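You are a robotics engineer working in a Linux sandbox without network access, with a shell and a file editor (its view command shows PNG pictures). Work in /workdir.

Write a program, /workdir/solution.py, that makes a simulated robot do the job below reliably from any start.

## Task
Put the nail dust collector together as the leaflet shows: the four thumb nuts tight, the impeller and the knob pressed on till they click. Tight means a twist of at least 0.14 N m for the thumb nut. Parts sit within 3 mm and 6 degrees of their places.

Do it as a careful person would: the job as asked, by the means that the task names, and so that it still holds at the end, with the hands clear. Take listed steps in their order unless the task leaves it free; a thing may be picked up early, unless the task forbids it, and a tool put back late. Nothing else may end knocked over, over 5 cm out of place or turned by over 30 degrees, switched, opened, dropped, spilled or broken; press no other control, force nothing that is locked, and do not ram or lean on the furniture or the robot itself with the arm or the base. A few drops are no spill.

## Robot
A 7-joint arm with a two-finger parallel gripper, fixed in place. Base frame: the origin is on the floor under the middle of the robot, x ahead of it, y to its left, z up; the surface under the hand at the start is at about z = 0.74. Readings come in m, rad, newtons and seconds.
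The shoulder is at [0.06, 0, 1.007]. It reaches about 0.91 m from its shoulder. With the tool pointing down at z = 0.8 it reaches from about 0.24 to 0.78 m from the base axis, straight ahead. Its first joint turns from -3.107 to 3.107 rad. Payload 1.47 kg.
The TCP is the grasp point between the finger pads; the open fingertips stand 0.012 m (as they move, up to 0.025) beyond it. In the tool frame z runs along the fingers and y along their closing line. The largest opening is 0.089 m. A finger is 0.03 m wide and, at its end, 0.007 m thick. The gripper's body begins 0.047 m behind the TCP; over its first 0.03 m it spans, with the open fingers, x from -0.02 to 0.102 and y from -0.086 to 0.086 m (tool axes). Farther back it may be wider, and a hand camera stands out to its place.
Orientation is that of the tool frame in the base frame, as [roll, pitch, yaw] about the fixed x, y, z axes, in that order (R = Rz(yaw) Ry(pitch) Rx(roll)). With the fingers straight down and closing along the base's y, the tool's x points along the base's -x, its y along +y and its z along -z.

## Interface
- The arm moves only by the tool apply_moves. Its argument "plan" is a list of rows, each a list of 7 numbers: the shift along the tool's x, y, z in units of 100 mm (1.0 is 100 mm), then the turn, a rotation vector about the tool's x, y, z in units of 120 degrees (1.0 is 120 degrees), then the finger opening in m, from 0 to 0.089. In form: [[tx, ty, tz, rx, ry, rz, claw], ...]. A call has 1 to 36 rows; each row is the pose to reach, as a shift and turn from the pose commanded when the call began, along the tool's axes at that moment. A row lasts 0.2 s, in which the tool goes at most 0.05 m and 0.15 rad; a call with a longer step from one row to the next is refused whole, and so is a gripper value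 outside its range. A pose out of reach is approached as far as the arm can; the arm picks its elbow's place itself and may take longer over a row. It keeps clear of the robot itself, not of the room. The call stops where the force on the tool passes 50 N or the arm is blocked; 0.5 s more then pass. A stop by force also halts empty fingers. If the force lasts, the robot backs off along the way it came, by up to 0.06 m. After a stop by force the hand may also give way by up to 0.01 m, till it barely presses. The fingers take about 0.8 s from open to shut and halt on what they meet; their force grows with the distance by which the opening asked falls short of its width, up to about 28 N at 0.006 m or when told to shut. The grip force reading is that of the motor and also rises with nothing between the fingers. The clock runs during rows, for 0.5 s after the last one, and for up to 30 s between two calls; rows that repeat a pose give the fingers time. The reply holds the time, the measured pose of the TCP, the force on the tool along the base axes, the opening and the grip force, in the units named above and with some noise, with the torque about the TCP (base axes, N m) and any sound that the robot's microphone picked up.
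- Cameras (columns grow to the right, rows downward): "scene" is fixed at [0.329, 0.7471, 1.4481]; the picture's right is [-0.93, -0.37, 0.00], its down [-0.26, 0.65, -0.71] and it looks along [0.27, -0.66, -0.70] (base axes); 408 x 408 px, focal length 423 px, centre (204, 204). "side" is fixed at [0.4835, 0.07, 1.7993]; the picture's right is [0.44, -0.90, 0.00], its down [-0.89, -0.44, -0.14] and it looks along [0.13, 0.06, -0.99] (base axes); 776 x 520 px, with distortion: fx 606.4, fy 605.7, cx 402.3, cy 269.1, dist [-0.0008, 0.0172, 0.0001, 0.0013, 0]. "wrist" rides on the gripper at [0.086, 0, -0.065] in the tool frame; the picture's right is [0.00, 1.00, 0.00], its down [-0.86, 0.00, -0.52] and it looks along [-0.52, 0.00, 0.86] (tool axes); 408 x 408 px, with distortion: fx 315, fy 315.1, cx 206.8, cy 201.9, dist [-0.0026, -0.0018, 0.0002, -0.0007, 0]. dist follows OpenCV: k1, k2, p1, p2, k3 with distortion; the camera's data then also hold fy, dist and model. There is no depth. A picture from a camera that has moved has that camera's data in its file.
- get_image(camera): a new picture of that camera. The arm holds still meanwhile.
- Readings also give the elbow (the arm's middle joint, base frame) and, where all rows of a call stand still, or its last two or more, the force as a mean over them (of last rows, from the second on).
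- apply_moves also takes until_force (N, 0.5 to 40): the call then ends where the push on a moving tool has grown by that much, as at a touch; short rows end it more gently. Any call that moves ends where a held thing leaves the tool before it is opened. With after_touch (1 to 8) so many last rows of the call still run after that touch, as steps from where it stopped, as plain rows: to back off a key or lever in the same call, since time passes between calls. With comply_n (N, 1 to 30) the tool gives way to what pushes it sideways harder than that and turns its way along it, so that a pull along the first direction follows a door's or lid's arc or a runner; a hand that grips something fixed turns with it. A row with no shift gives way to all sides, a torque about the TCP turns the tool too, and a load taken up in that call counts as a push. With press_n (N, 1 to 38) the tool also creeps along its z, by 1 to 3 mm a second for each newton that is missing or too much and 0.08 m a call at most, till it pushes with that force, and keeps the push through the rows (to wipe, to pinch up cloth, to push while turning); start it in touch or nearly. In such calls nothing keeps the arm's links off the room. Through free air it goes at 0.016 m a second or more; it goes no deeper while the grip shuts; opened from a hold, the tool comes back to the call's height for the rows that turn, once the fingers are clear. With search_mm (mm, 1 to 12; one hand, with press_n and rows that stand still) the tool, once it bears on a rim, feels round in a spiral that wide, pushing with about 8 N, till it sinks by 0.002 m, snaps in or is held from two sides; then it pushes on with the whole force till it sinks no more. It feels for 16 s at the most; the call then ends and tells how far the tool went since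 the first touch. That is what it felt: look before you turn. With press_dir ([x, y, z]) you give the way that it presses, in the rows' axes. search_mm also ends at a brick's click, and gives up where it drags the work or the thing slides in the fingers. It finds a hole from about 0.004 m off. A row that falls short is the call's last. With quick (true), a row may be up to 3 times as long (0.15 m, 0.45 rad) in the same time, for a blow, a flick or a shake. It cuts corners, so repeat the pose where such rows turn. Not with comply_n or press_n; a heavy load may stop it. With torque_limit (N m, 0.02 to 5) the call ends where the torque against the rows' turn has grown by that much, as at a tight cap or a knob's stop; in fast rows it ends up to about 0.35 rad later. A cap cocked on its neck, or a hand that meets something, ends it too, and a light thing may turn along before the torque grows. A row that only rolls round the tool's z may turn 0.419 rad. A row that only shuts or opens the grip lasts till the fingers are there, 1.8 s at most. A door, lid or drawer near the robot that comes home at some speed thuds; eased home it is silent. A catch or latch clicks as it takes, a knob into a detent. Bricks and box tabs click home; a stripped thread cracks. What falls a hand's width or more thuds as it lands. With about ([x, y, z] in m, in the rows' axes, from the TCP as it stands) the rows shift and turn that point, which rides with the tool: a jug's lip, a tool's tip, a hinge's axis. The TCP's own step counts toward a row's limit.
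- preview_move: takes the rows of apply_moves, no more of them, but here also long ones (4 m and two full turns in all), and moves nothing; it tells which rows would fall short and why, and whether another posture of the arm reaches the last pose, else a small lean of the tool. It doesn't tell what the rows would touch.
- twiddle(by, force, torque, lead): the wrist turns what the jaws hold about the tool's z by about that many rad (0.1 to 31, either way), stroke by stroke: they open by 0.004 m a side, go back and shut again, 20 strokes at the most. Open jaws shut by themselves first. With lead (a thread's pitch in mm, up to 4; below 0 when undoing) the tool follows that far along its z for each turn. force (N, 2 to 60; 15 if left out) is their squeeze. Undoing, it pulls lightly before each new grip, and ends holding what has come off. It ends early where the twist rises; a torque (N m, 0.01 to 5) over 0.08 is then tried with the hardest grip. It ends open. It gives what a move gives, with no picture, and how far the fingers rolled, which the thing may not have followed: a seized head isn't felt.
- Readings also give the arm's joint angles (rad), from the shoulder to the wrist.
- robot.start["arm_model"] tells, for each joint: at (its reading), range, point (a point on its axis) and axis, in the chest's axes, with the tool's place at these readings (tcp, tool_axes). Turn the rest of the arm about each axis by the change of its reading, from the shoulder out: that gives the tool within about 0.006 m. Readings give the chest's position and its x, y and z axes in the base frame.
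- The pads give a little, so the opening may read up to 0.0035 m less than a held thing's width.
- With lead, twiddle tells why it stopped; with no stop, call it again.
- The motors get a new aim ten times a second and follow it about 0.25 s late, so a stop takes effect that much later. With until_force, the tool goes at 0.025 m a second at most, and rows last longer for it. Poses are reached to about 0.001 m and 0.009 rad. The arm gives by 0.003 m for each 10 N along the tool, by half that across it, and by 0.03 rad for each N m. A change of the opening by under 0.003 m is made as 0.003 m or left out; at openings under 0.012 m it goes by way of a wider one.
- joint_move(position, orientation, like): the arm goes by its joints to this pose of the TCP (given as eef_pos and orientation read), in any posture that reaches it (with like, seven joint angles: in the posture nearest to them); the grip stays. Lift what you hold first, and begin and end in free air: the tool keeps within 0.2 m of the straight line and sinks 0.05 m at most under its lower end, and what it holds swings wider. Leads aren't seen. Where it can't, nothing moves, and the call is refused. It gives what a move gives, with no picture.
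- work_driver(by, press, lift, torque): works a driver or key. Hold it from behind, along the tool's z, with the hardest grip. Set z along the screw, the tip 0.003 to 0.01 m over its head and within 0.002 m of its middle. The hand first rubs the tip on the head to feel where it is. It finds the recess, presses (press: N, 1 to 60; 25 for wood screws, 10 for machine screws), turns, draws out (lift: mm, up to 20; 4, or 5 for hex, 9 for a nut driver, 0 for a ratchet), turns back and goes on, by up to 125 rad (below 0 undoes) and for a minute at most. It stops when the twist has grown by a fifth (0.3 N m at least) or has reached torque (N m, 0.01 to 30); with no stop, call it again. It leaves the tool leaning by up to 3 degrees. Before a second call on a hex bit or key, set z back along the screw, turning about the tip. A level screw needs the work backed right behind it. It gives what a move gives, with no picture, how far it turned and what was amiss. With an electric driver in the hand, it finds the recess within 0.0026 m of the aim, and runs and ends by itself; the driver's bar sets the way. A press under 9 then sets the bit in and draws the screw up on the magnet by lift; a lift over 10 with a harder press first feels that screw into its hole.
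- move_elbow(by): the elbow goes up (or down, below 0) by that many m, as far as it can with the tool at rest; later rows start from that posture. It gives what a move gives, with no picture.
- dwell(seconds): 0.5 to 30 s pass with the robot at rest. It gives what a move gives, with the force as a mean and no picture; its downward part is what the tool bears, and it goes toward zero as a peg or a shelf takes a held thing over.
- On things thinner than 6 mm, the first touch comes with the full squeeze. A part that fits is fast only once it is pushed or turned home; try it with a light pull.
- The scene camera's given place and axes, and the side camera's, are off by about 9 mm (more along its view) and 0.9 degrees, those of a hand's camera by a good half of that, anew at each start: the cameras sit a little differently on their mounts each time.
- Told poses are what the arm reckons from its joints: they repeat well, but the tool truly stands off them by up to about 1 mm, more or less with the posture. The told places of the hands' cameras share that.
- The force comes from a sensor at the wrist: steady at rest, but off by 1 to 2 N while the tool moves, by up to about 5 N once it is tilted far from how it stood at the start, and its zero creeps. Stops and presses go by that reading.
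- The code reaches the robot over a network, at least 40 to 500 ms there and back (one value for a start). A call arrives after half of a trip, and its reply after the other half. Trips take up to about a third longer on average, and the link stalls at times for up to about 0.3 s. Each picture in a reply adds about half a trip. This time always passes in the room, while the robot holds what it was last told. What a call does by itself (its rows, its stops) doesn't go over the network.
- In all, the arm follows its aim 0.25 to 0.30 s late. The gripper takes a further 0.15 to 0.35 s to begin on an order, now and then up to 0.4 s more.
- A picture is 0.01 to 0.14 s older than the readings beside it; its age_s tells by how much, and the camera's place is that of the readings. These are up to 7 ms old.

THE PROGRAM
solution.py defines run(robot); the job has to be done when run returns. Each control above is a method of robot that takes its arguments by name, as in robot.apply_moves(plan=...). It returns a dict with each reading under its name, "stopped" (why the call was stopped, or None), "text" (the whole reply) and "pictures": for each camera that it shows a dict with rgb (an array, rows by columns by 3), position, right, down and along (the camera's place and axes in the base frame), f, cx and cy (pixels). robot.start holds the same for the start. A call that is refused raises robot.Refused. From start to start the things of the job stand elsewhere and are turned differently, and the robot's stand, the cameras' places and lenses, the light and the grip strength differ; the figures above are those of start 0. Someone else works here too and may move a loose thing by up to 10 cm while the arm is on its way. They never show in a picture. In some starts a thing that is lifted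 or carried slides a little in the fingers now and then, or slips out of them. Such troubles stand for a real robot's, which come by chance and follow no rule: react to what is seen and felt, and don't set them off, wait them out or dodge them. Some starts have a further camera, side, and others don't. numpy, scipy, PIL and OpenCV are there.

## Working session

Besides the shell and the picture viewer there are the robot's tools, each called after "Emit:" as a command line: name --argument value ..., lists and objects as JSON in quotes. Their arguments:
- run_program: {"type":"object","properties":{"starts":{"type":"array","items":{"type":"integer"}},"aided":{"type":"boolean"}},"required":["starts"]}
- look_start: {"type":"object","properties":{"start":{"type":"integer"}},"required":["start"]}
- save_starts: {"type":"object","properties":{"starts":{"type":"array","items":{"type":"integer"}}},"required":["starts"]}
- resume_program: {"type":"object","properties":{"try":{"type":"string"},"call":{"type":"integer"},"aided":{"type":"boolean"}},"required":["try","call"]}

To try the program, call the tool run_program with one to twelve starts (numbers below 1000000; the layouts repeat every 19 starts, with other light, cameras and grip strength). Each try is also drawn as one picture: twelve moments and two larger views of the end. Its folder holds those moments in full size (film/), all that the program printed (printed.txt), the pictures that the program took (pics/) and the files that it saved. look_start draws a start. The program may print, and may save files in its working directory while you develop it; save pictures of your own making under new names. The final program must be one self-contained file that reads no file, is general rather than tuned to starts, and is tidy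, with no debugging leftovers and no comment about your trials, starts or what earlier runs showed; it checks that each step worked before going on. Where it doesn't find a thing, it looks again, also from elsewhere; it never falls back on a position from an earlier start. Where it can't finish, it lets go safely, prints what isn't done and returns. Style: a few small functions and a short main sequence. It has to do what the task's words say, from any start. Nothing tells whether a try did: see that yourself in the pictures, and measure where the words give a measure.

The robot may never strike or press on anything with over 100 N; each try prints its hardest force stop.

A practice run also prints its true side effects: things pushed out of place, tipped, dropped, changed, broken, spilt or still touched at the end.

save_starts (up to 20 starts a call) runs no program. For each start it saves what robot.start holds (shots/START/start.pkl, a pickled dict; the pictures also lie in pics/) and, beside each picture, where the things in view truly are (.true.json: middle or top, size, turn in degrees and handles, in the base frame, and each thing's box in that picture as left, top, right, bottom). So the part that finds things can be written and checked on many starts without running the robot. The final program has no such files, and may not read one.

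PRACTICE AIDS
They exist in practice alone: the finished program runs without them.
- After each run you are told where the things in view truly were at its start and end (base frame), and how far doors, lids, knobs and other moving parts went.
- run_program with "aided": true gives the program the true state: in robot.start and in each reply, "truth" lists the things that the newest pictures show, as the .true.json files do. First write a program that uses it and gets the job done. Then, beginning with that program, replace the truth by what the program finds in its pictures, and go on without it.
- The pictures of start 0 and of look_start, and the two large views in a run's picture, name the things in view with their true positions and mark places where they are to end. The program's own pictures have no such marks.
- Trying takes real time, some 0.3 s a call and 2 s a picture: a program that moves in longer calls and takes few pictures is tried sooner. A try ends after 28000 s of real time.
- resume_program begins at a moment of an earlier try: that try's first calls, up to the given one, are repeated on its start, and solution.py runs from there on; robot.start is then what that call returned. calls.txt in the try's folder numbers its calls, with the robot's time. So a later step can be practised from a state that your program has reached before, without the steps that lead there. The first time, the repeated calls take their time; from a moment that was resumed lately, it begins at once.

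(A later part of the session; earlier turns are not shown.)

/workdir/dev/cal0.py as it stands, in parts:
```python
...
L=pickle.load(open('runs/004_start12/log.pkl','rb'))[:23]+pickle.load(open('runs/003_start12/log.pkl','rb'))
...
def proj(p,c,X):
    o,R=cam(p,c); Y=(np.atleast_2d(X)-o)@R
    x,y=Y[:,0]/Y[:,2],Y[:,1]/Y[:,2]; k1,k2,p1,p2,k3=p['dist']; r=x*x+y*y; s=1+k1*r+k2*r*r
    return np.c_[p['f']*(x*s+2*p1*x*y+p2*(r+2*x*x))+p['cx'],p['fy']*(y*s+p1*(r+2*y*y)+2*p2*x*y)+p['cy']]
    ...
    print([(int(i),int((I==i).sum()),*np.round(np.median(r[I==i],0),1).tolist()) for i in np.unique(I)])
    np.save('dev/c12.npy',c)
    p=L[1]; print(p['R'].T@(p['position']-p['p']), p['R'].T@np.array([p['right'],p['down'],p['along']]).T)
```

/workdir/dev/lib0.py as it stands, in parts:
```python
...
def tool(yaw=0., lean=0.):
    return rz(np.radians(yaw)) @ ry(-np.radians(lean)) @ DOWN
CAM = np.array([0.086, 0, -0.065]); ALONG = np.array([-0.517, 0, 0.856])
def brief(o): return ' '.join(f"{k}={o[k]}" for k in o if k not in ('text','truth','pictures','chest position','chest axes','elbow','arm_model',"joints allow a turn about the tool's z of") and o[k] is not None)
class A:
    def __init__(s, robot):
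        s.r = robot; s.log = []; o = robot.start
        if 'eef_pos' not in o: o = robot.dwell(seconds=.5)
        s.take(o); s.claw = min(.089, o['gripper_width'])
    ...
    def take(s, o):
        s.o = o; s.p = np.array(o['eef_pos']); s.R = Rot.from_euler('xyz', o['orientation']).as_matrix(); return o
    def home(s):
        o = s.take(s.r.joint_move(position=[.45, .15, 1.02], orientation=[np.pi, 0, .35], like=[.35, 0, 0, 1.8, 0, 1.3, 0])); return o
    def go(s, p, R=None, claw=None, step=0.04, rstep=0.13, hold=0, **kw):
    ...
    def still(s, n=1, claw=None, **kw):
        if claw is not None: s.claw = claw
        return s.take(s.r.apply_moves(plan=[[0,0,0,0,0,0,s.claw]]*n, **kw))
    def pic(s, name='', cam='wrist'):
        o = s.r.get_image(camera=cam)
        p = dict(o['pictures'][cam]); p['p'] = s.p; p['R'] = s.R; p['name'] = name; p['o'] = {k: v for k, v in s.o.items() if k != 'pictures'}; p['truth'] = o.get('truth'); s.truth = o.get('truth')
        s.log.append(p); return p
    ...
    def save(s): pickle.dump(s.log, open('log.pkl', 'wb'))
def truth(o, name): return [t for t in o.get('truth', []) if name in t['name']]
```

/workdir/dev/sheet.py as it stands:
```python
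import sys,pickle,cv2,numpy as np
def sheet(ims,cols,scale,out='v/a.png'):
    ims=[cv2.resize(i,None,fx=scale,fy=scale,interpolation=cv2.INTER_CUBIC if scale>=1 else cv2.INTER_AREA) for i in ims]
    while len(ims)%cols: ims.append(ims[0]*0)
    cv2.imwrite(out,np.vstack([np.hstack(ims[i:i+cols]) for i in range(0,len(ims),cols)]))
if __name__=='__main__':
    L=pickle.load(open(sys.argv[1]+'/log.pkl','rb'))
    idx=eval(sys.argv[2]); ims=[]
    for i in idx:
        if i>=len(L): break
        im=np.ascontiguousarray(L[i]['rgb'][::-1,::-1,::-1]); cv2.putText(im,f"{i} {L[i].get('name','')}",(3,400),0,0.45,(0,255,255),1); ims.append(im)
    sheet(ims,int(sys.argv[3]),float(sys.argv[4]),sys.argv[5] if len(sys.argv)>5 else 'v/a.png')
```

```bash
cd /workdir; cat > dev/ortho.py <<'EOF'
import sys; sys.path.insert(0,'dev')
from cal0 import *
C=np.load('dev/c12.npy')
def plane(p,o,ex,ey,w,h,res,c=C,grid=10):
    """image of plane through o; ex to the right, ey up; w,h half sizes in m"""
    a=np.arange(-w,w,res);b=np.arange(h,-h,-res);A,B=np.meshgrid(a,b)
    X=np.array(o)+A[...,None]*np.array(ex)+B[...,None]*np.array(ey)
    uv=proj(p,c,X.reshape(-1,3)).reshape(*A.shape,2).astype(np.float32)
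    im=cv2.remap(np.ascontiguousarray(p['rgb'][...,::-1]),uv[...,0],uv[...,1],cv2.INTER_CUBIC)
    im=np.clip(im*1.5,0,255).astype(np.uint8)
    for k in range(-30,31):
        v=k*grid/1000
        if abs(v)<w:
            x=int(round((v+w)/res)); im[::6,min(x,im.shape[1]-1)]=(0,255,255); cv2.putText(im,str(k*grid),(x+2,10),0,.33,(0,255,255),1)
        if abs(v)<h:
            y=int(round((h-v)/res)); im[min(y,im.shape[0]-1),::6]=(0,255,255); cv2.putText(im,str(k*grid),(0,y-2),0,.33,(0,255,255),1)
    return im
def top(p,x,y,z,w,h,res,yaw=-90,**k):
    a=np.radians(yaw); return plane(p,[x,y,z],[np.cos(a),np.sin(a),0],[-np.sin(a),np.cos(a),0],w,h,res,**k)
EOF
python3 -c "
import sys; sys.path.insert(0,'dev')
from ortho import *
bx,by=.6182,.1036
a=top(L[6],bx,by,.764,.105,.09,.00022)
b=top(L[10],.6492,.3496,.839,.105,.09,.00022,yaw=-94)
c=plane(L[23+14],[bx-.041,by,.79],[0,-1,0],[0,0,1],.105,.045,.00022)
d=plane(L[23+14],[bx-.08,by,.79],[0,-1,0],[0,0,1],.105,.045,.00022)
cv2.imwrite('v/a.png',np.vstack([np.hstack([a,b]),np.hstack([c,d])]))
"
```

```text
(no output)
```

View /workdir/v/a.png

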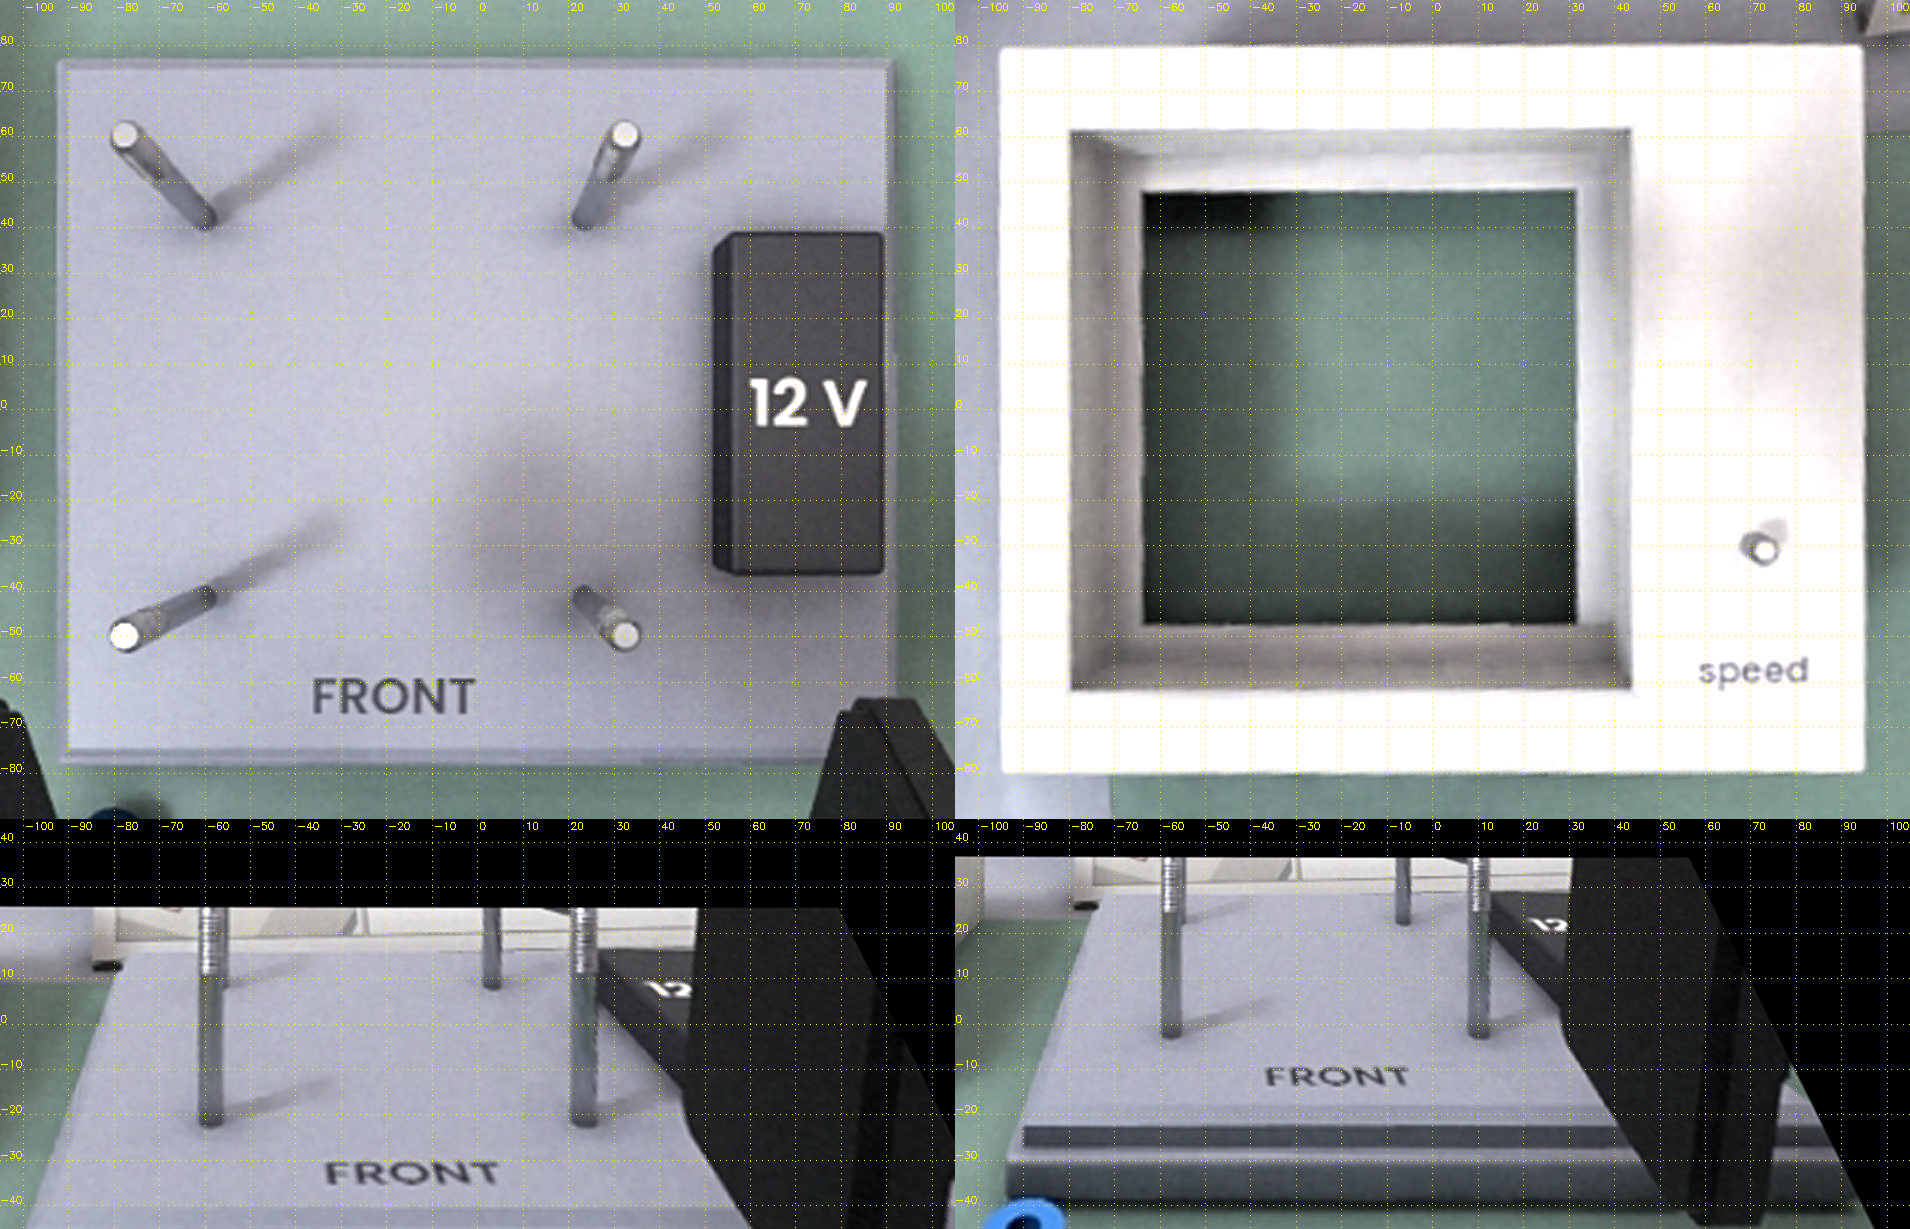

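```bash
cd /workdir; python3 -c "
import sys; sys.path.insert(0,'dev')
from ortho import *
o=23
a=top(L[o+10],.4582,.3786,.773,.068,.068,.00022)
b=top(L[o+12],.4432,.2586,.775,.068,.068,.00022)
c=top(L[o+16],.6382,-.1314,.768,.068,.068,.00022)
d=top(L[o+18],.4782,-.1514,.753,.068,.068,.00022,yaw=-97)
e=plane(L[o+11],[.4582,.3786,.778],[0,-1,0],[0,0,1],.068,.068,.00022)
f=plane(L[o+13],[.4432,.2586,.778],[0,-1,0],[0,0,1],.068,.068,.00022)
cv2.imwrite('v/a.png',np.vstack([np.hstack([a,b,c]),np.hstack([e,f,d])]))
"
```

```text
(no output)
```

View /workdir/v/a.png

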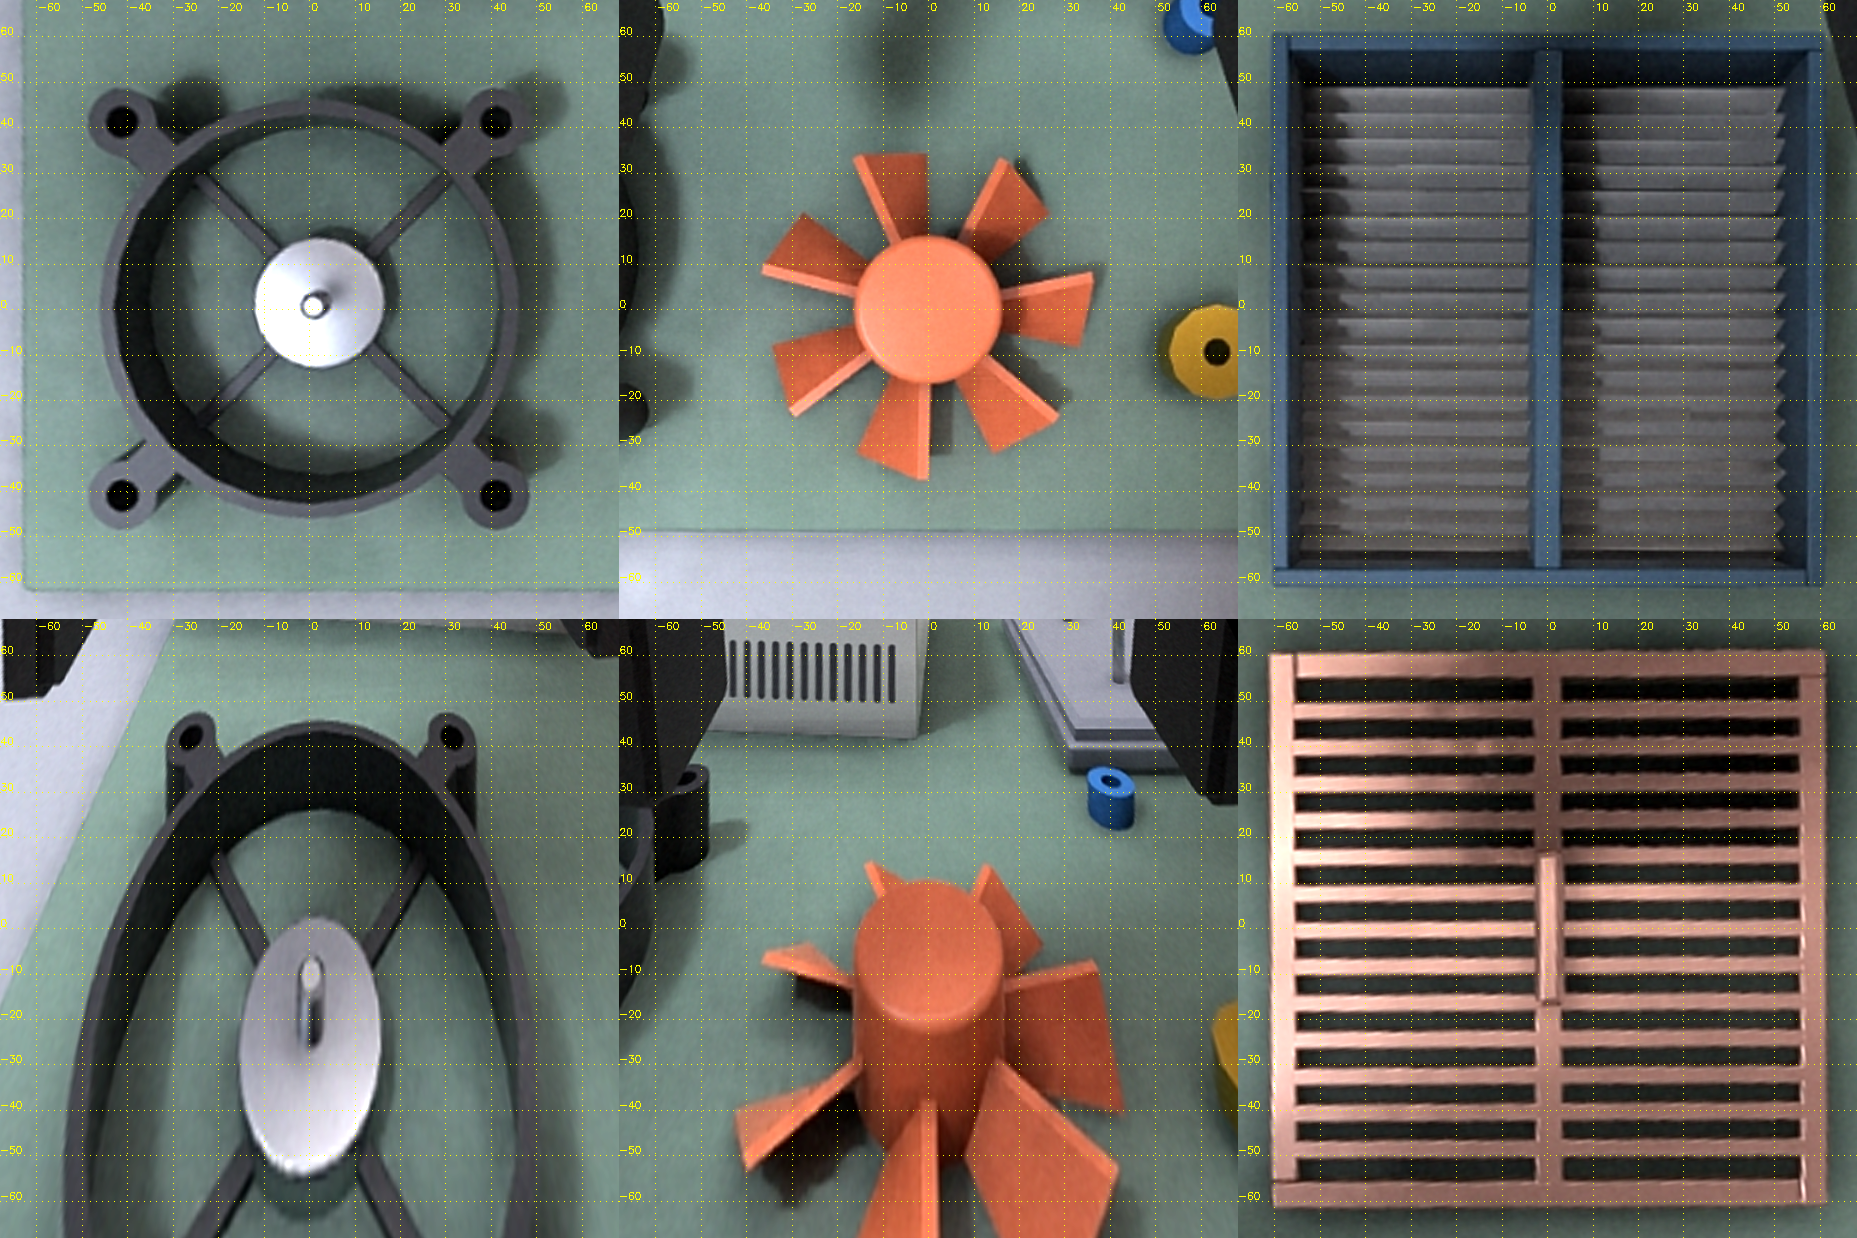

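```bash
cd /workdir
python3 - <<'EOF'
s=open('dev/lib0.py').read()
s=s.replace("def brief(o): return","""def brief(o):
    extra=[l for l in o['text'].split('\\n') if l.split(':')[0] not in ('t','eef_pos','orientation','wrist_force','torque','gripper_width','grip_force','joint angles','elbow','chest position','chest axes',"joints allow a turn about the tool's z of",'truth')]
    return f"t={o['t']} p={o['eef_pos']} o={o['orientation']} F={o['wrist_force']} T={o['torque']} w={o['gripper_width']} g={o['grip_force']} " + ' / '.join(e.replace("the force on the tool changed by as much as was asked; the commanded pose now lies on the row's line, as far along as the tool got",'TOUCH')[:300] for e in extra)
def brief0(o): return""")
s+='''
def show(a, *names):
    a.pic('show')
    for t in a.truth:
        if any(n in t['name'] for n in names): print('   ', t['name'], t['centre'], t['yaw'], t['tilt'], {k:v for k,v in t.items() if k not in ('name','centre','yaw','tilt','size','foot_top_z','box')})
'''
open('dev/lib0.py','w').write(s)
EOF
cat dev/lib0.py > solution.py; cat >> solution.py <<'EOF'
OFF=np.array([.0002,.0016]); BX,BY=.6182,.1036
STUDS=[(BX+i*.04125,BY+.018+j*.04125) for i in(1,-1) for j in(1,-1)]
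def run(robot):
    a = A(robot); a.home()
    S=[np.array(t['centre'][:2])+OFF for t in truth(robot.start,'sleeve')]
    for k,(s,st) in enumerate(zip(S,STUDS)):
        R=tool(90,0) if k in(0,3) else tool(80,0)
        a.go([*s,.84],R,claw=.028); a.go([*s,.7745],R,step=.02,hold=1); a.pic('pre')
        print('grip',brief(a.still(claw=0))); 
        a.go([*s,.86],R); a.pic('held')
        R=tool(90,0)
        e=[0,.001,.002,.003][k]
        a.go([st[0]+e,st[1],.86],R); a.go([st[0]+e,st[1],.846],R,hold=1); a.pic('above')
        print('down',brief(a.go([st[0]+e,st[1],.792],R,step=.004,until_force=6)))
        if a.p[2]>.8:
            print('search',brief(a.still(2,press_n=10,search_mm=5)))
            print('down',brief(a.go([*a.p[:2],.792],R,step=.004,until_force=6)))
        a.still(claw=.026); a.go([*a.p[:2],.86]); show(a,'sleeve','base')
    f=np.array([.458,.377])+OFF
    R=tool(0,0); g=np.array([0,-.0445])
    a.go([*(f+g),.86],R,claw=.025); a.go([*(f+g),.748+.005+.025],R,step=.02,hold=1)
    print('grip',brief(a.still(claw=0))); a.go([*(f+g),.88],R,hold=2); print(brief(a.o)); show(a,'frame')
    c=np.array([BX,BY+.018])
    a.go([*(c+g),.88],R); a.go([*(c+g),.851],R,hold=1); a.pic('above')
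    print('down',brief(a.go([*(c+g),.806],R,step=.004,until_force=6)))
    a.still(claw=.022); a.go([*a.p[:2],.88]); show(a,'frame')
    a.save()
EOF
```

```text
(no output)
```

Emit:
run_program --starts '[12]' --aided true

```text
start 12: the program ran to its end; ended at 134 s after 71 calls; force stops 0; side effects: none; picture: runs/005_start12/film.png
truly, at the start (base frame, m): damper sleeve middle [0.496, 0.097, 0.754], turned 144.0 degrees; damper sleeve middle [0.517, 0.188, 0.754], turned -1.0 degrees; damper sleeve middle [0.481, 0.136, 0.754], turned -91.0 degrees; damper sleeve middle [0.488, 0.052, 0.754], turned -90.0 degrees; fan frame middle [0.458, 0.377, 0.76], turned -90.0 degrees; collector cover middle [0.649, 0.348, 0.799], turned -94.0 degrees; pleated filter middle [0.638, -0.133, 0.758], turned -90.0 degrees; intake grille middle [0.478, -0.153, 0.758], turned -97.0 degrees; thumb nut middle [0.433, 0.187, 0.754], turned -90.0 degrees; thumb nut middle [0.433, 0.142, 0.754], turned -90.0 degrees; thumb nut middle [0.528, -0.048, 0.754], turned -40.0 degrees; thumb nut middle [0.445, 0.045, 0.754], turned 174.0 degrees; impeller middle [0.443, 0.257, 0.761], turned -90.0 degrees; speed knob middle [0.581, -0.028, 0.756], turned -20.0 degrees; collector work board middle [0.553, 0.102, 0.744], turned -90.0 degrees; collector base middle [0.618, 0.102, 0.782], turned -90.0 degrees
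truly, at the end (base frame, m): damper sleeve middle [0.659, 0.162, 0.774], turned 144.0 degrees; damper sleeve middle [0.519, 0.188, 0.754], turned -1.0 degrees; damper sleeve middle [0.576, 0.162, 0.774], turned -82.0 degrees; damper sleeve middle [0.578, 0.08, 0.774], turned -90.0 degrees; fan frame middle [0.619, 0.121, 0.792], turned -90.0 degrees; collector cover middle [0.649, 0.348, 0.799], turned -94.0 degrees; pleated filter middle [0.638, -0.133, 0.758], turned -90.0 degrees; intake grille middle [0.478, -0.153, 0.758], turned -97.0 degrees; thumb nut middle [0.433, 0.187, 0.754], turned -90.0 degrees; thumb nut middle [0.433, 0.142, 0.754], turned -90.0 degrees; thumb nut middle [0.528, -0.048, 0.754], turned -40.0 degrees; thumb nut middle [0.445, 0.045, 0.754], turned 174.0 degrees; impeller middle [0.443, 0.257, 0.761], turned -90.0 degrees; speed knob middle [0.581, -0.028, 0.756], turned -20.0 degrees; collector base middle [0.618, 0.102, 0.782], turned -90.0 degrees; collector work board middle [0.553, 0.102, 0.744], turned -90.0 degrees
F=[0.0, -0.2, 0.2] T=[0.03, 0.01, 0.0] w=0.0147 g=28.6 mean force: [-0.14, -0.25, 0.22]
down t=72.5 p=[0.5782, 0.1633, 0.8414] o=[-3.14, 0.0, 1.567] F=[-0.6, -0.2, 0.4] T=[0.0, 0.04, -0.01] w=0.0144 g=27.7 stopped in row 4: TOUCH
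search t=78.4 p=[0.5764, 0.1632, 0.7941] o=[3.136, -0.001, 1.567] F=[0.1, -0.2, 0.8] T=[0.01, -0.02, 0.0] w=0.0163 g=28.1 mean force: [-1.22, -0.46, 4.27] / the tool went since the first touch: [-0.0023, -0.0003, -0.0477] / stopped in row 2: it sank and bears again, or is held from two sides; the commanded pose is now the measured one
down t=79.5 p=[0.5764, 0.1632, 0.7941] o=[3.138, -0.001, 1.567] F=[-1.8, -0.8, 4.5] T=[-0.01, 0.0, 0.0] w=0.0163 g=28.3 
    damper sleeve [0.659, 0.162, 0.774] 144.0 0 {}
    damper sleeve [0.519, 0.188, 0.754] -1.0 0 {}
    damper sleeve [0.576, 0.162, 0.774] -82.0 0 {}
    damper sleeve [0.488, 0.052, 0.754] -90.0 0 {}
    collector base [0.618, 0.102, 0.782] -90.0 0 {}
grip t=89.1 p=[0.488, 0.0531, 0.7748] o=[-3.136, 0.002, 1.569] F=[-0.4, 0.0, 0.4] T=[0.0, -0.06, 0.0] w=0.0141 g=27.8 mean force: [-0.42, -0.16, 0.3]
down t=96.0 p=[0.5806, 0.0795, 0.8432] o=[-3.138, -0.007, 1.569] F=[-0.2, 0.2, 0.7] T=[-0.03, -0.01, -0.01] w=0.0141 g=28.4 stopped in row 4: TOUCH
search t=107.3 p=[0.5771, 0.0808, 0.7944] o=[3.136, -0.005, 1.577] F=[-0.4, 0.1, 0.0] T=[-0.02, -0.06, 0.0] w=0.0157 g=28.1 mean force: [-1.08, -0.87, 6.15] / the tool went since the first touch: [-0.0037, 0.0014, -0.0485] / stopped in row 2: it sank and bears again, or is held from two sides; the commanded pose is now the measured one
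down t=108.4 p=[0.5776, 0.0809, 0.7944] o=[-3.14, -0.004, 1.567] F=[-2.4, 0.3, 3.5] T=[-0.06, -0.03, 0.01] w=0.0157 g=27.9 
    damper sleeve [0.659, 0.162, 0.774] 144.0 0 {}
    damper sleeve [0.519, 0.188, 0.754] -1.0 0 {}
    damper sleeve [0.576, 0.162, 0.774] -82.0 0 {}
    damper sleeve [0.578, 0.08, 0.774] -90.0 0 {}
    collector base [0.618, 0.102, 0.782] -90.0 0 {}
grip t=119.4 p=[0.4578, 0.3341, 0.7786] o=[-3.14, -0.002, 0.0] F=[0.0, 0.0, 0.8] T=[0.01, -0.06, -0.02] w=0.0061 g=27.4 mean force: [-0.07, -0.01, 0.65]
t=121.3 p=[0.4582, 0.3343, 0.8798] o=[3.141, 0.002, 0.0] F=[0.2, 0.1, -0.8] T=[-0.06, 0.02, -0.01] w=0.0061 g=27.7 mean force: [-0.25, 0.03, -0.44]
    fan frame [0.458, 0.378, 0.861] -90.0 0 {}
down t=129.8 p=[0.6186, 0.0766, 0.8105] o=[-3.141, 0.002, -0.002] F=[-0.2, 0.5, 0.5] T=[-0.1, 0.02, -0.01] w=0.0061 g=27.6 stopped in row 12: TOUCH
    fan frame [0.619, 0.121, 0.792] -90.0 0 {}
```

```bash
cd /workdir; ls runs; cut -c1-260 runs/005_start12/printed.txt | head -20; python3 dev/sheet.py runs/005_start12 "[0,1,2,3,4,5,6,7,17,18]" 5 0.95
```

```text
002_start2
003_start12
004_start12
005_start12
grip t=10.5 p=[0.4964, 0.0987, 0.7752] o=[-3.14, -0.005, 1.569] F=[0.0, -0.4, 0.5] T=[0.06, 0.0, 0.0] w=0.0147 g=27.1 mean force: [0.08, -0.21, 0.27]
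down t=20.3 p=[0.659, 0.1635, 0.7948] o=[-3.138, 0.0, 1.574] F=[0.0, -0.2, 0.8] T=[-0.01, 0.05, 0.01] w=0.0163 g=28.1 stopped in row 14: TOUCH
    damper sleeve [0.659, 0.162, 0.774] 144.0 0 {}
    damper sleeve [0.517, 0.188, 0.754] -1.0 0 {}
    damper sleeve [0.481, 0.136, 0.754] -91.0 0 {}
    damper sleeve [0.488, 0.052, 0.754] -90.0 0 {}
    collector base [0.618, 0.102, 0.782] -90.0 0 {}
grip t=30.2 p=[0.5175, 0.1912, 0.7831] o=[-3.14, 0.002, 1.398] F=[-8.5, -3.2, 20.0] T=[-0.03, 0.2, -0.04] w=0.0 g=22.2 mean force: [-4.81, -3.28, 18.56]
down t=37.5 p=[0.6602, 0.0802, 0.8404] o=[-3.14, 0.0, 1.576] F=[-0.9, -0.1, 1.3] T=[-0.01, 0.0, 0.01] w=0.0 g=23.2 stopped in row 4: TOUCH
search t=55.0 p=[0.6636, 0.0824, 0.8403] o=[3.14, 0.002, 1.576] F=[-3.7, -1.4, 8.1] T=[-0.04, 0.08, -0.01] w=0.0 g=23.7 mean force: [-3.72, -1.34, 8.22] / the tool went since the first touch: [0.003, 0.0021, 0.0]
down t=56.3 p=[0.6634, 0.0829, 0.8403] o=[-3.14, 0.002, 1.576] F=[-0.7, -0.2, 1.1] T=[-0.03, -0.02, 0.0] w=0.0 g=22.8 stopped in row 3: TOUCH
    damper sleeve [0.659, 0.162, 0.774] 144.0 0 {}
    damper sleeve [0.519, 0.188, 0.754] -1.0 0 {}
    damper sleeve [0.481, 0.136, 0.754] -91.0 0 {}
    damper sleeve [0.488, 0.052, 0.754] -90.0 0 {}
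    collector base [0.618, 0.102, 0.782] -90.0 0 {}
grip t=65.6 p=[0.4813, 0.1379, 0.7742] o=[3.141, 0.005, 1.393] F=[0.0, -0.2, 0.2] T=[0.03, 0.01, 0.0] w=0.0147 g=28.6 mean force: [-0.14, -0.25, 0.22]
down t=72.5 p=[0.5782, 0.1633, 0.8414] o=[-3.14, 0.0, 1.567] F=[-0.6, -0.2, 0.4] T=[0.0, 0.04, -0.01] w=0.0144 g=27.7 stopped in row 4: TOUCH
search t=78.4 p=[0.5764, 0.1632, 0.7941] o=[3.136, -0.001, 1.567] F=[0.1, -0.2, 0.8] T=[0.01, -0.02, 0.0] w=0.0163 g=28.1 mean force: [-1.22, -0.46, 4.27] / the tool went since the first touch: [-0.0023, -0.0003, -0.0477] / stopped in row 2: it sank and bears 
down t=79.5 p=[0.5764, 0.1632, 0.7941] o=[3.138, -0.001, 1.567] F=[-1.8, -0.8, 4.5] T=[-0.01, 0.0, 0.0] w=0.0163 g=28.3 
```

View /workdir/v/a.png

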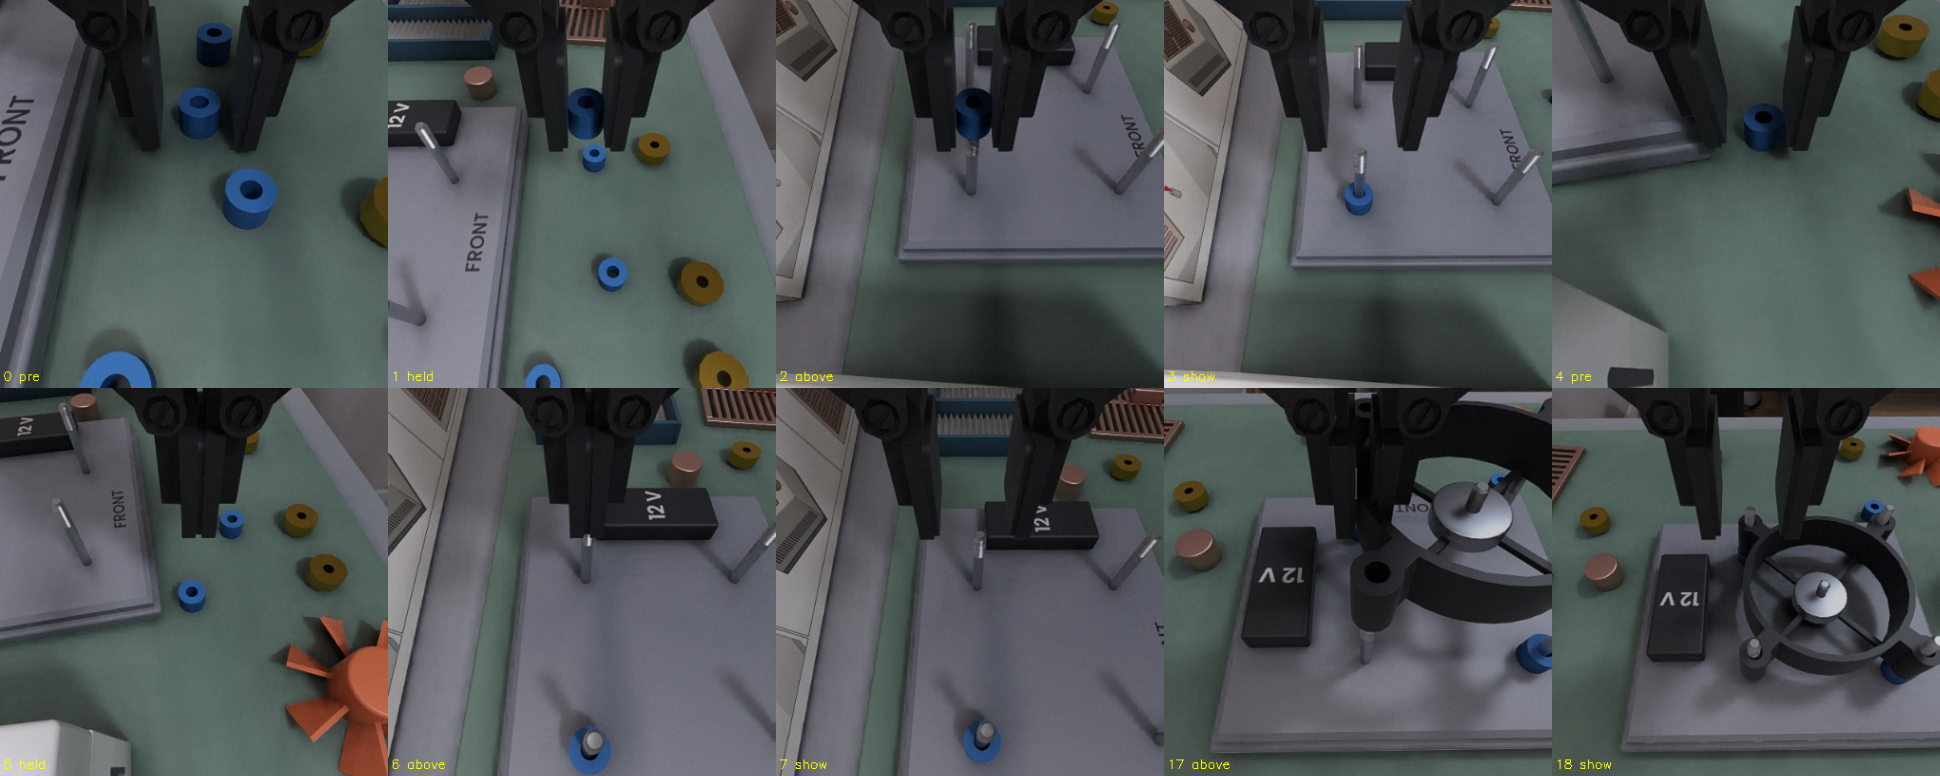

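```bash
cd /workdir
cat >> dev/lib0.py <<'EOF'
OFF=np.array([.0002,.0016]); BX,BY=.6182,.1036
STUDS=[(BX+i*.04125,BY+.018+j*.04125) for i in(1,-1) for j in(1,-1)]
EOF
cat dev/lib0.py > solution.py; cat >> solution.py <<'EOF'
def run(robot):
    a = A(robot); a.home()
    S=[np.array(t['centre'][:2])+OFF for t in truth(robot.start,'sleeve')]
    for k,(s,st) in enumerate(zip(S,STUDS)):
        R=tool([90,0,110,90][k],0)
        a.go([*s,.84],R,claw=.028); a.go([*s,.7745],R,step=.02,hold=1)
        a.still(claw=0)
        a.go([*s,.86],R)
        R=tool(90,0)
        a.go([*st,.86],R)
        print('down',brief(a.go([*st,.792],R,step=.004,until_force=6)))
        a.still(claw=.026); a.go([*a.p[:2],.86])
    f=np.array([.458,.377])+OFF
    R=tool(0,0); g=np.array([0,-.0445])
    a.go([*(f+g),.86],R,claw=.025); a.go([*(f+g),.748+.005+.025],R,step=.02,hold=1)
    a.still(claw=0); a.go([*(f+g),.88],R,hold=2)
    c=np.array([BX,BY+.018])
    a.go([*(c+g),.88],R); a.go([*(c+g),.851],R,hold=1)
    print('down',brief(a.go([*(c+g),.806],R,step=.004,until_force=6)))
    a.still(claw=.022); a.go([*a.p[:2],.88]); show(a,'frame')
    n=np.array([.433,.187])+OFF; st=STUDS[3]
    R=tool(100,0)
    a.go([*n,.86],R,claw=.034); a.go([*n,.748+.003+.025],R,step=.02,hold=1)
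    print('grip',brief(a.still(claw=0))); a.go([*n,.87],R); R=tool(60,0)
    a.go([*st,.87],R); a.go([*st,.850],R,hold=1); a.pic('above')
    print('down',brief(a.go([*st,.83],R,step=.002,until_force=4))); show(a,'nut')
    for i in range(4):
        print('tw',brief(a.take(robot.twiddle(by=31 if i else 3,force=20,torque=.18,lead=.8)))); show(a,'nut')
    a.save()
EOF
```

```text
(no output)
```

Emit:
run_program --starts '[12]' --aided true

```text
start 12: the program ran to its end; ended at 260 s after 60 calls; force stops 0; side effects: none; picture: runs/006_start12/film.png
truly, at the start (base frame, m): damper sleeve middle [0.496, 0.097, 0.754], turned 144.0 degrees; damper sleeve middle [0.517, 0.188, 0.754], turned -1.0 degrees; damper sleeve middle [0.481, 0.136, 0.754], turned -91.0 degrees; damper sleeve middle [0.488, 0.052, 0.754], turned -90.0 degrees; fan frame middle [0.458, 0.377, 0.76], turned -90.0 degrees; collector cover middle [0.649, 0.348, 0.799], turned -94.0 degrees; pleated filter middle [0.638, -0.133, 0.758], turned -90.0 degrees; intake grille middle [0.478, -0.153, 0.758], turned -97.0 degrees; thumb nut middle [0.433, 0.187, 0.754], turned -90.0 degrees; thumb nut middle [0.433, 0.142, 0.754], turned -90.0 degrees; thumb nut middle [0.528, -0.048, 0.754], turned -40.0 degrees; thumb nut middle [0.445, 0.045, 0.754], turned 174.0 degrees; impeller middle [0.443, 0.257, 0.761], turned -90.0 degrees; speed knob middle [0.581, -0.028, 0.756], turned -20.0 degrees; collector work board middle [0.553, 0.102, 0.744], turned -90.0 degrees; collector base middle [0.618, 0.102, 0.782], turned -90.0 degrees
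truly, at the end (base frame, m): damper sleeve middle [0.658, 0.161, 0.774], turned 113.0 degrees; damper sleeve middle [0.658, 0.079, 0.774], turned 77.0 degrees; damper sleeve middle [0.576, 0.16, 0.774], turned -102.0 degrees; damper sleeve middle [0.576, 0.078, 0.774], turned -90.0 degrees; fan frame middle [0.618, 0.121, 0.792], turned -90.0 degrees; collector cover middle [0.649, 0.348, 0.799], turned -94.0 degrees; pleated filter middle [0.638, -0.133, 0.758], turned -90.0 degrees; intake grille middle [0.478, -0.153, 0.758], turned -97.0 degrees; thumb nut middle [0.576, 0.079, 0.811], turned -137.0 degrees; thumb nut middle [0.433, 0.142, 0.754], turned -90.0 degrees; thumb nut middle [0.528, -0.048, 0.754], turned -40.0 degrees; thumb nut middle [0.445, 0.045, 0.754], turned 174.0 degrees; impeller middle [0.443, 0.257, 0.761], turned -90.0 degrees; speed knob middle [0.581, -0.028, 0.756], turned -20.0 degrees; collector base middle [0.617, 0.102, 0.782], turned -90.0 degrees; collector work board middle [0.553, 0.102, 0.744], turned -90.0 degrees
28, 0.8412] o=[3.141, 0.0, 1.571] F=[-0.1, -0.1, 0.2] T=[0.02, -0.01, 0.0] w=0.0154 g=28.1 stopped in row 8: TOUCH
down t=61.9 p=[0.5766, 0.0802, 0.7943] o=[3.14, 0.0, 1.571] F=[-0.1, 0.3, 0.9] T=[-0.01, -0.02, -0.01] w=0.0157 g=28.1 stopped in row 18: TOUCH
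down t=81.3 p=[0.6187, 0.0768, 0.8098] o=[-3.142, 0.0, 0.0] F=[-0.9, -0.2, 1.1] T=[-0.03, 0.02, 0.03] w=0.0061 g=27.0 stopped in row 12: TOUCH
    fan frame [0.618, 0.121, 0.792] -90.0 0 {}
grip t=92.5 p=[0.4329, 0.1886, 0.7755] o=[3.142, -0.002, 1.745] F=[0.0, -0.2, 0.3] T=[0.01, -0.01, 0.0] w=0.0237 g=27.8 mean force: [0.0, -0.17, 0.11]
down t=100.3 p=[0.577, 0.0802, 0.8385] o=[3.138, 0.0, 1.049] F=[0.1, -0.2, 0.6] T=[0.03, 0.0, 0.0] w=0.023 g=28.5 stopped in row 8: TOUCH
    thumb nut [0.577, 0.079, 0.817] -128.0 0 {}
    thumb nut [0.433, 0.142, 0.754] -90.0 0 {}
    thumb nut [0.528, -0.048, 0.754] -40.0 0 {}
    thumb nut [0.445, 0.045, 0.754] 174.0 0 {}
tw t=109.8 p=[0.5762, 0.078, 0.8371] o=[-3.14, -0.002, -1.957] F=[-0.2, 0.2, 0.5] T=[-0.04, -0.04, 0.0] w=0.0355 g=0.1 mean force: [-0.67, 0.16, 0.52] / fingers rolled: 3.002 / strokes: 2
    thumb nut [0.577, 0.079, 0.816] 67.0 0 {}
    thumb nut [0.433, 0.142, 0.754] -90.0 0 {}
    thumb nut [0.528, -0.048, 0.754] -40.0 0 {}
    thumb nut [0.445, 0.045, 0.754] 174.0 0 {}
tw t=172.1 p=[0.5769, 0.0792, 0.8347] o=[-3.131, 0.007, 3.102] F=[-0.2, 0.7, 0.3] T=[-0.11, -0.02, 0.0] w=0.0346 g=0.2 mean force: [-0.19, 0.6, 0.22] / fingers rolled: 16.93 / strokes: 6
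    thumb nut [0.576, 0.079, 0.814] 178.0 0 {}
    thumb nut [0.433, 0.142, 0.754] -90.0 0 {}
    thumb nut [0.528, -0.048, 0.754] -40.0 0 {}
    thumb nut [0.445, 0.045, 0.754] 174.0 0 {}
tw t=233.7 p=[0.5763, 0.0788, 0.8326] o=[-3.138, -0.004, 3.094] F=[-0.5, 0.5, 0.3] T=[-0.07, -0.07, 0.0] w=0.0346 g=0.2 mean force: [-0.38, 0.59, 0.09] / fingers rolled: 15.708 / strokes: 6
    thumb nut [0.576, 0.079, 0.811] -2.0 0 {}
    thumb nut [0.433, 0.142, 0.754] -90.0 0 {}
    thumb nut [0.528, -0.048, 0.754] -40.0 0 {}
    thumb nut [0.445, 0.045, 0.754] 174.0 0 {}
tw t=259.6 p=[0.5761, 0.0791, 0.8323] o=[-3.14, -0.009, -1.594] F=[-0.3, 0.4, 0.0] T=[-0.08, -0.05, 0.0] w=0.0346 g=0.1 mean force: [-0.36, 0.65, 0.11] / fingers rolled: 2.548 / strokes: 3 / stopped: the twist at the wrist rose to the torque asked for
    thumb nut [0.576, 0.079, 0.811] -137.0 0 {}
    thumb nut [0.433, 0.142, 0.754] -90.0 0 {}
    thumb nut [0.528, -0.048, 0.754] -40.0 0 {}
    thumb nut [0.445, 0.045, 0.754] 174.0 0 {}
```

```bash
cd /workdir; head -4 runs/006_start12/printed.txt | cut -c1-200; cat runs/006_start12/calls.txt | tr '\n' ';' | sed 's/apply_moves/am/g; s/get_image/im/g'; cat dev/lib0.py > solution.py; cat >> solution.py <<'EOF'
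def run(robot):
    a = A(robot)
    a.go([*a.p[:2],.9]); R=tool(90,0)
    a.go([BX+.1,BY,.9],R,claw=0); a.go([BX+.1,BY,.748+.003+.0242],R,step=.02,hold=1)
    for f in (3,6,12):
        print(f,brief(a.go([BX+.07,BY,a.p[2]],R,step=.002,until_force=f,hold=2))); show(a,'base','board')
    a.go([BX+.1,BY,a.p[2]],R); a.go([BX+.1,BY,.9],R); show(a,'base','board')
EOF
```

```text
down t=15.7 p=[0.6597, 0.1628, 0.8416] o=[-3.14, -0.003, 1.571] F=[-0.4, -0.3, 0.0] T=[0.03, 0.01, 0.0] w=0.0144 g=27.9 stopped in row 7: TOUCH
down t=32.5 p=[0.6595, 0.0809, 0.8419] o=[-3.141, -0.003, 1.573] F=[-0.5, -0.6, 0.3] T=[0.04, -0.01, 0.01] w=0.0141 g=27.7 stopped in row 7: TOUCH
down t=45.9 p=[0.5775, 0.1628, 0.8412] o=[3.141, 0.0, 1.571] F=[-0.1, -0.1, 0.2] T=[0.02, -0.01, 0.0] w=0.0154 g=28.1 stopped in row 8: TOUCH
down t=61.9 p=[0.5766, 0.0802, 0.7943] o=[3.14, 0.0, 1.571] F=[-0.1, 0.3, 0.9] T=[-0.01, -0.02, -0.01] w=0.0157 g=28.1 stopped in row 18: TOUCH
1 3.5 s joint_move;2 6.4 s am;3 8.3 s am;4 10.0 s am;5 11.5 s am;6 13.4 s am;7 15.7 s am;8 17.2 s am;9 18.3 s am;10 21.7 s am;11 23.6 s am;12 25.3 s am;13 26.8 s am;14 30.3 s am;15 32.5 s am;16 34.0 s am;17 35.1 s am;18 36.9 s am;19 38.9 s am;20 40.3 s am;21 41.9 s am;22 43.5 s am;23 45.9 s am;24 47.6 s am;25 48.7 s am;26 50.4 s am;27 52.3 s am;28 54.0 s am;29 55.6 s am;30 57.1 s am;31 61.9 s am;32 63.4 s am;33 64.7 s am;34 68.2 s am;35 70.3 s am;36 72.0 s am;37 73.9 s am;38 76.4 s am;39 77.7 s am;40 81.3 s am;41 83.0 s am;42 84.4 s am;43 84.8 s im;44 88.7 s am;45 90.8 s am;46 92.5 s am;47 94.0 s am;48 96.1 s am;49 97.4 s am;50 97.7 s im;51 100.3 s am;52 100.8 s im;53 109.8 s twiddle;54 110.1 s im;55 172.1 s twiddle;56 172.5 s im;57 233.7 s twiddle;58 234.0 s im;59 259.6 s twiddle;60 259.9 s im;
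```

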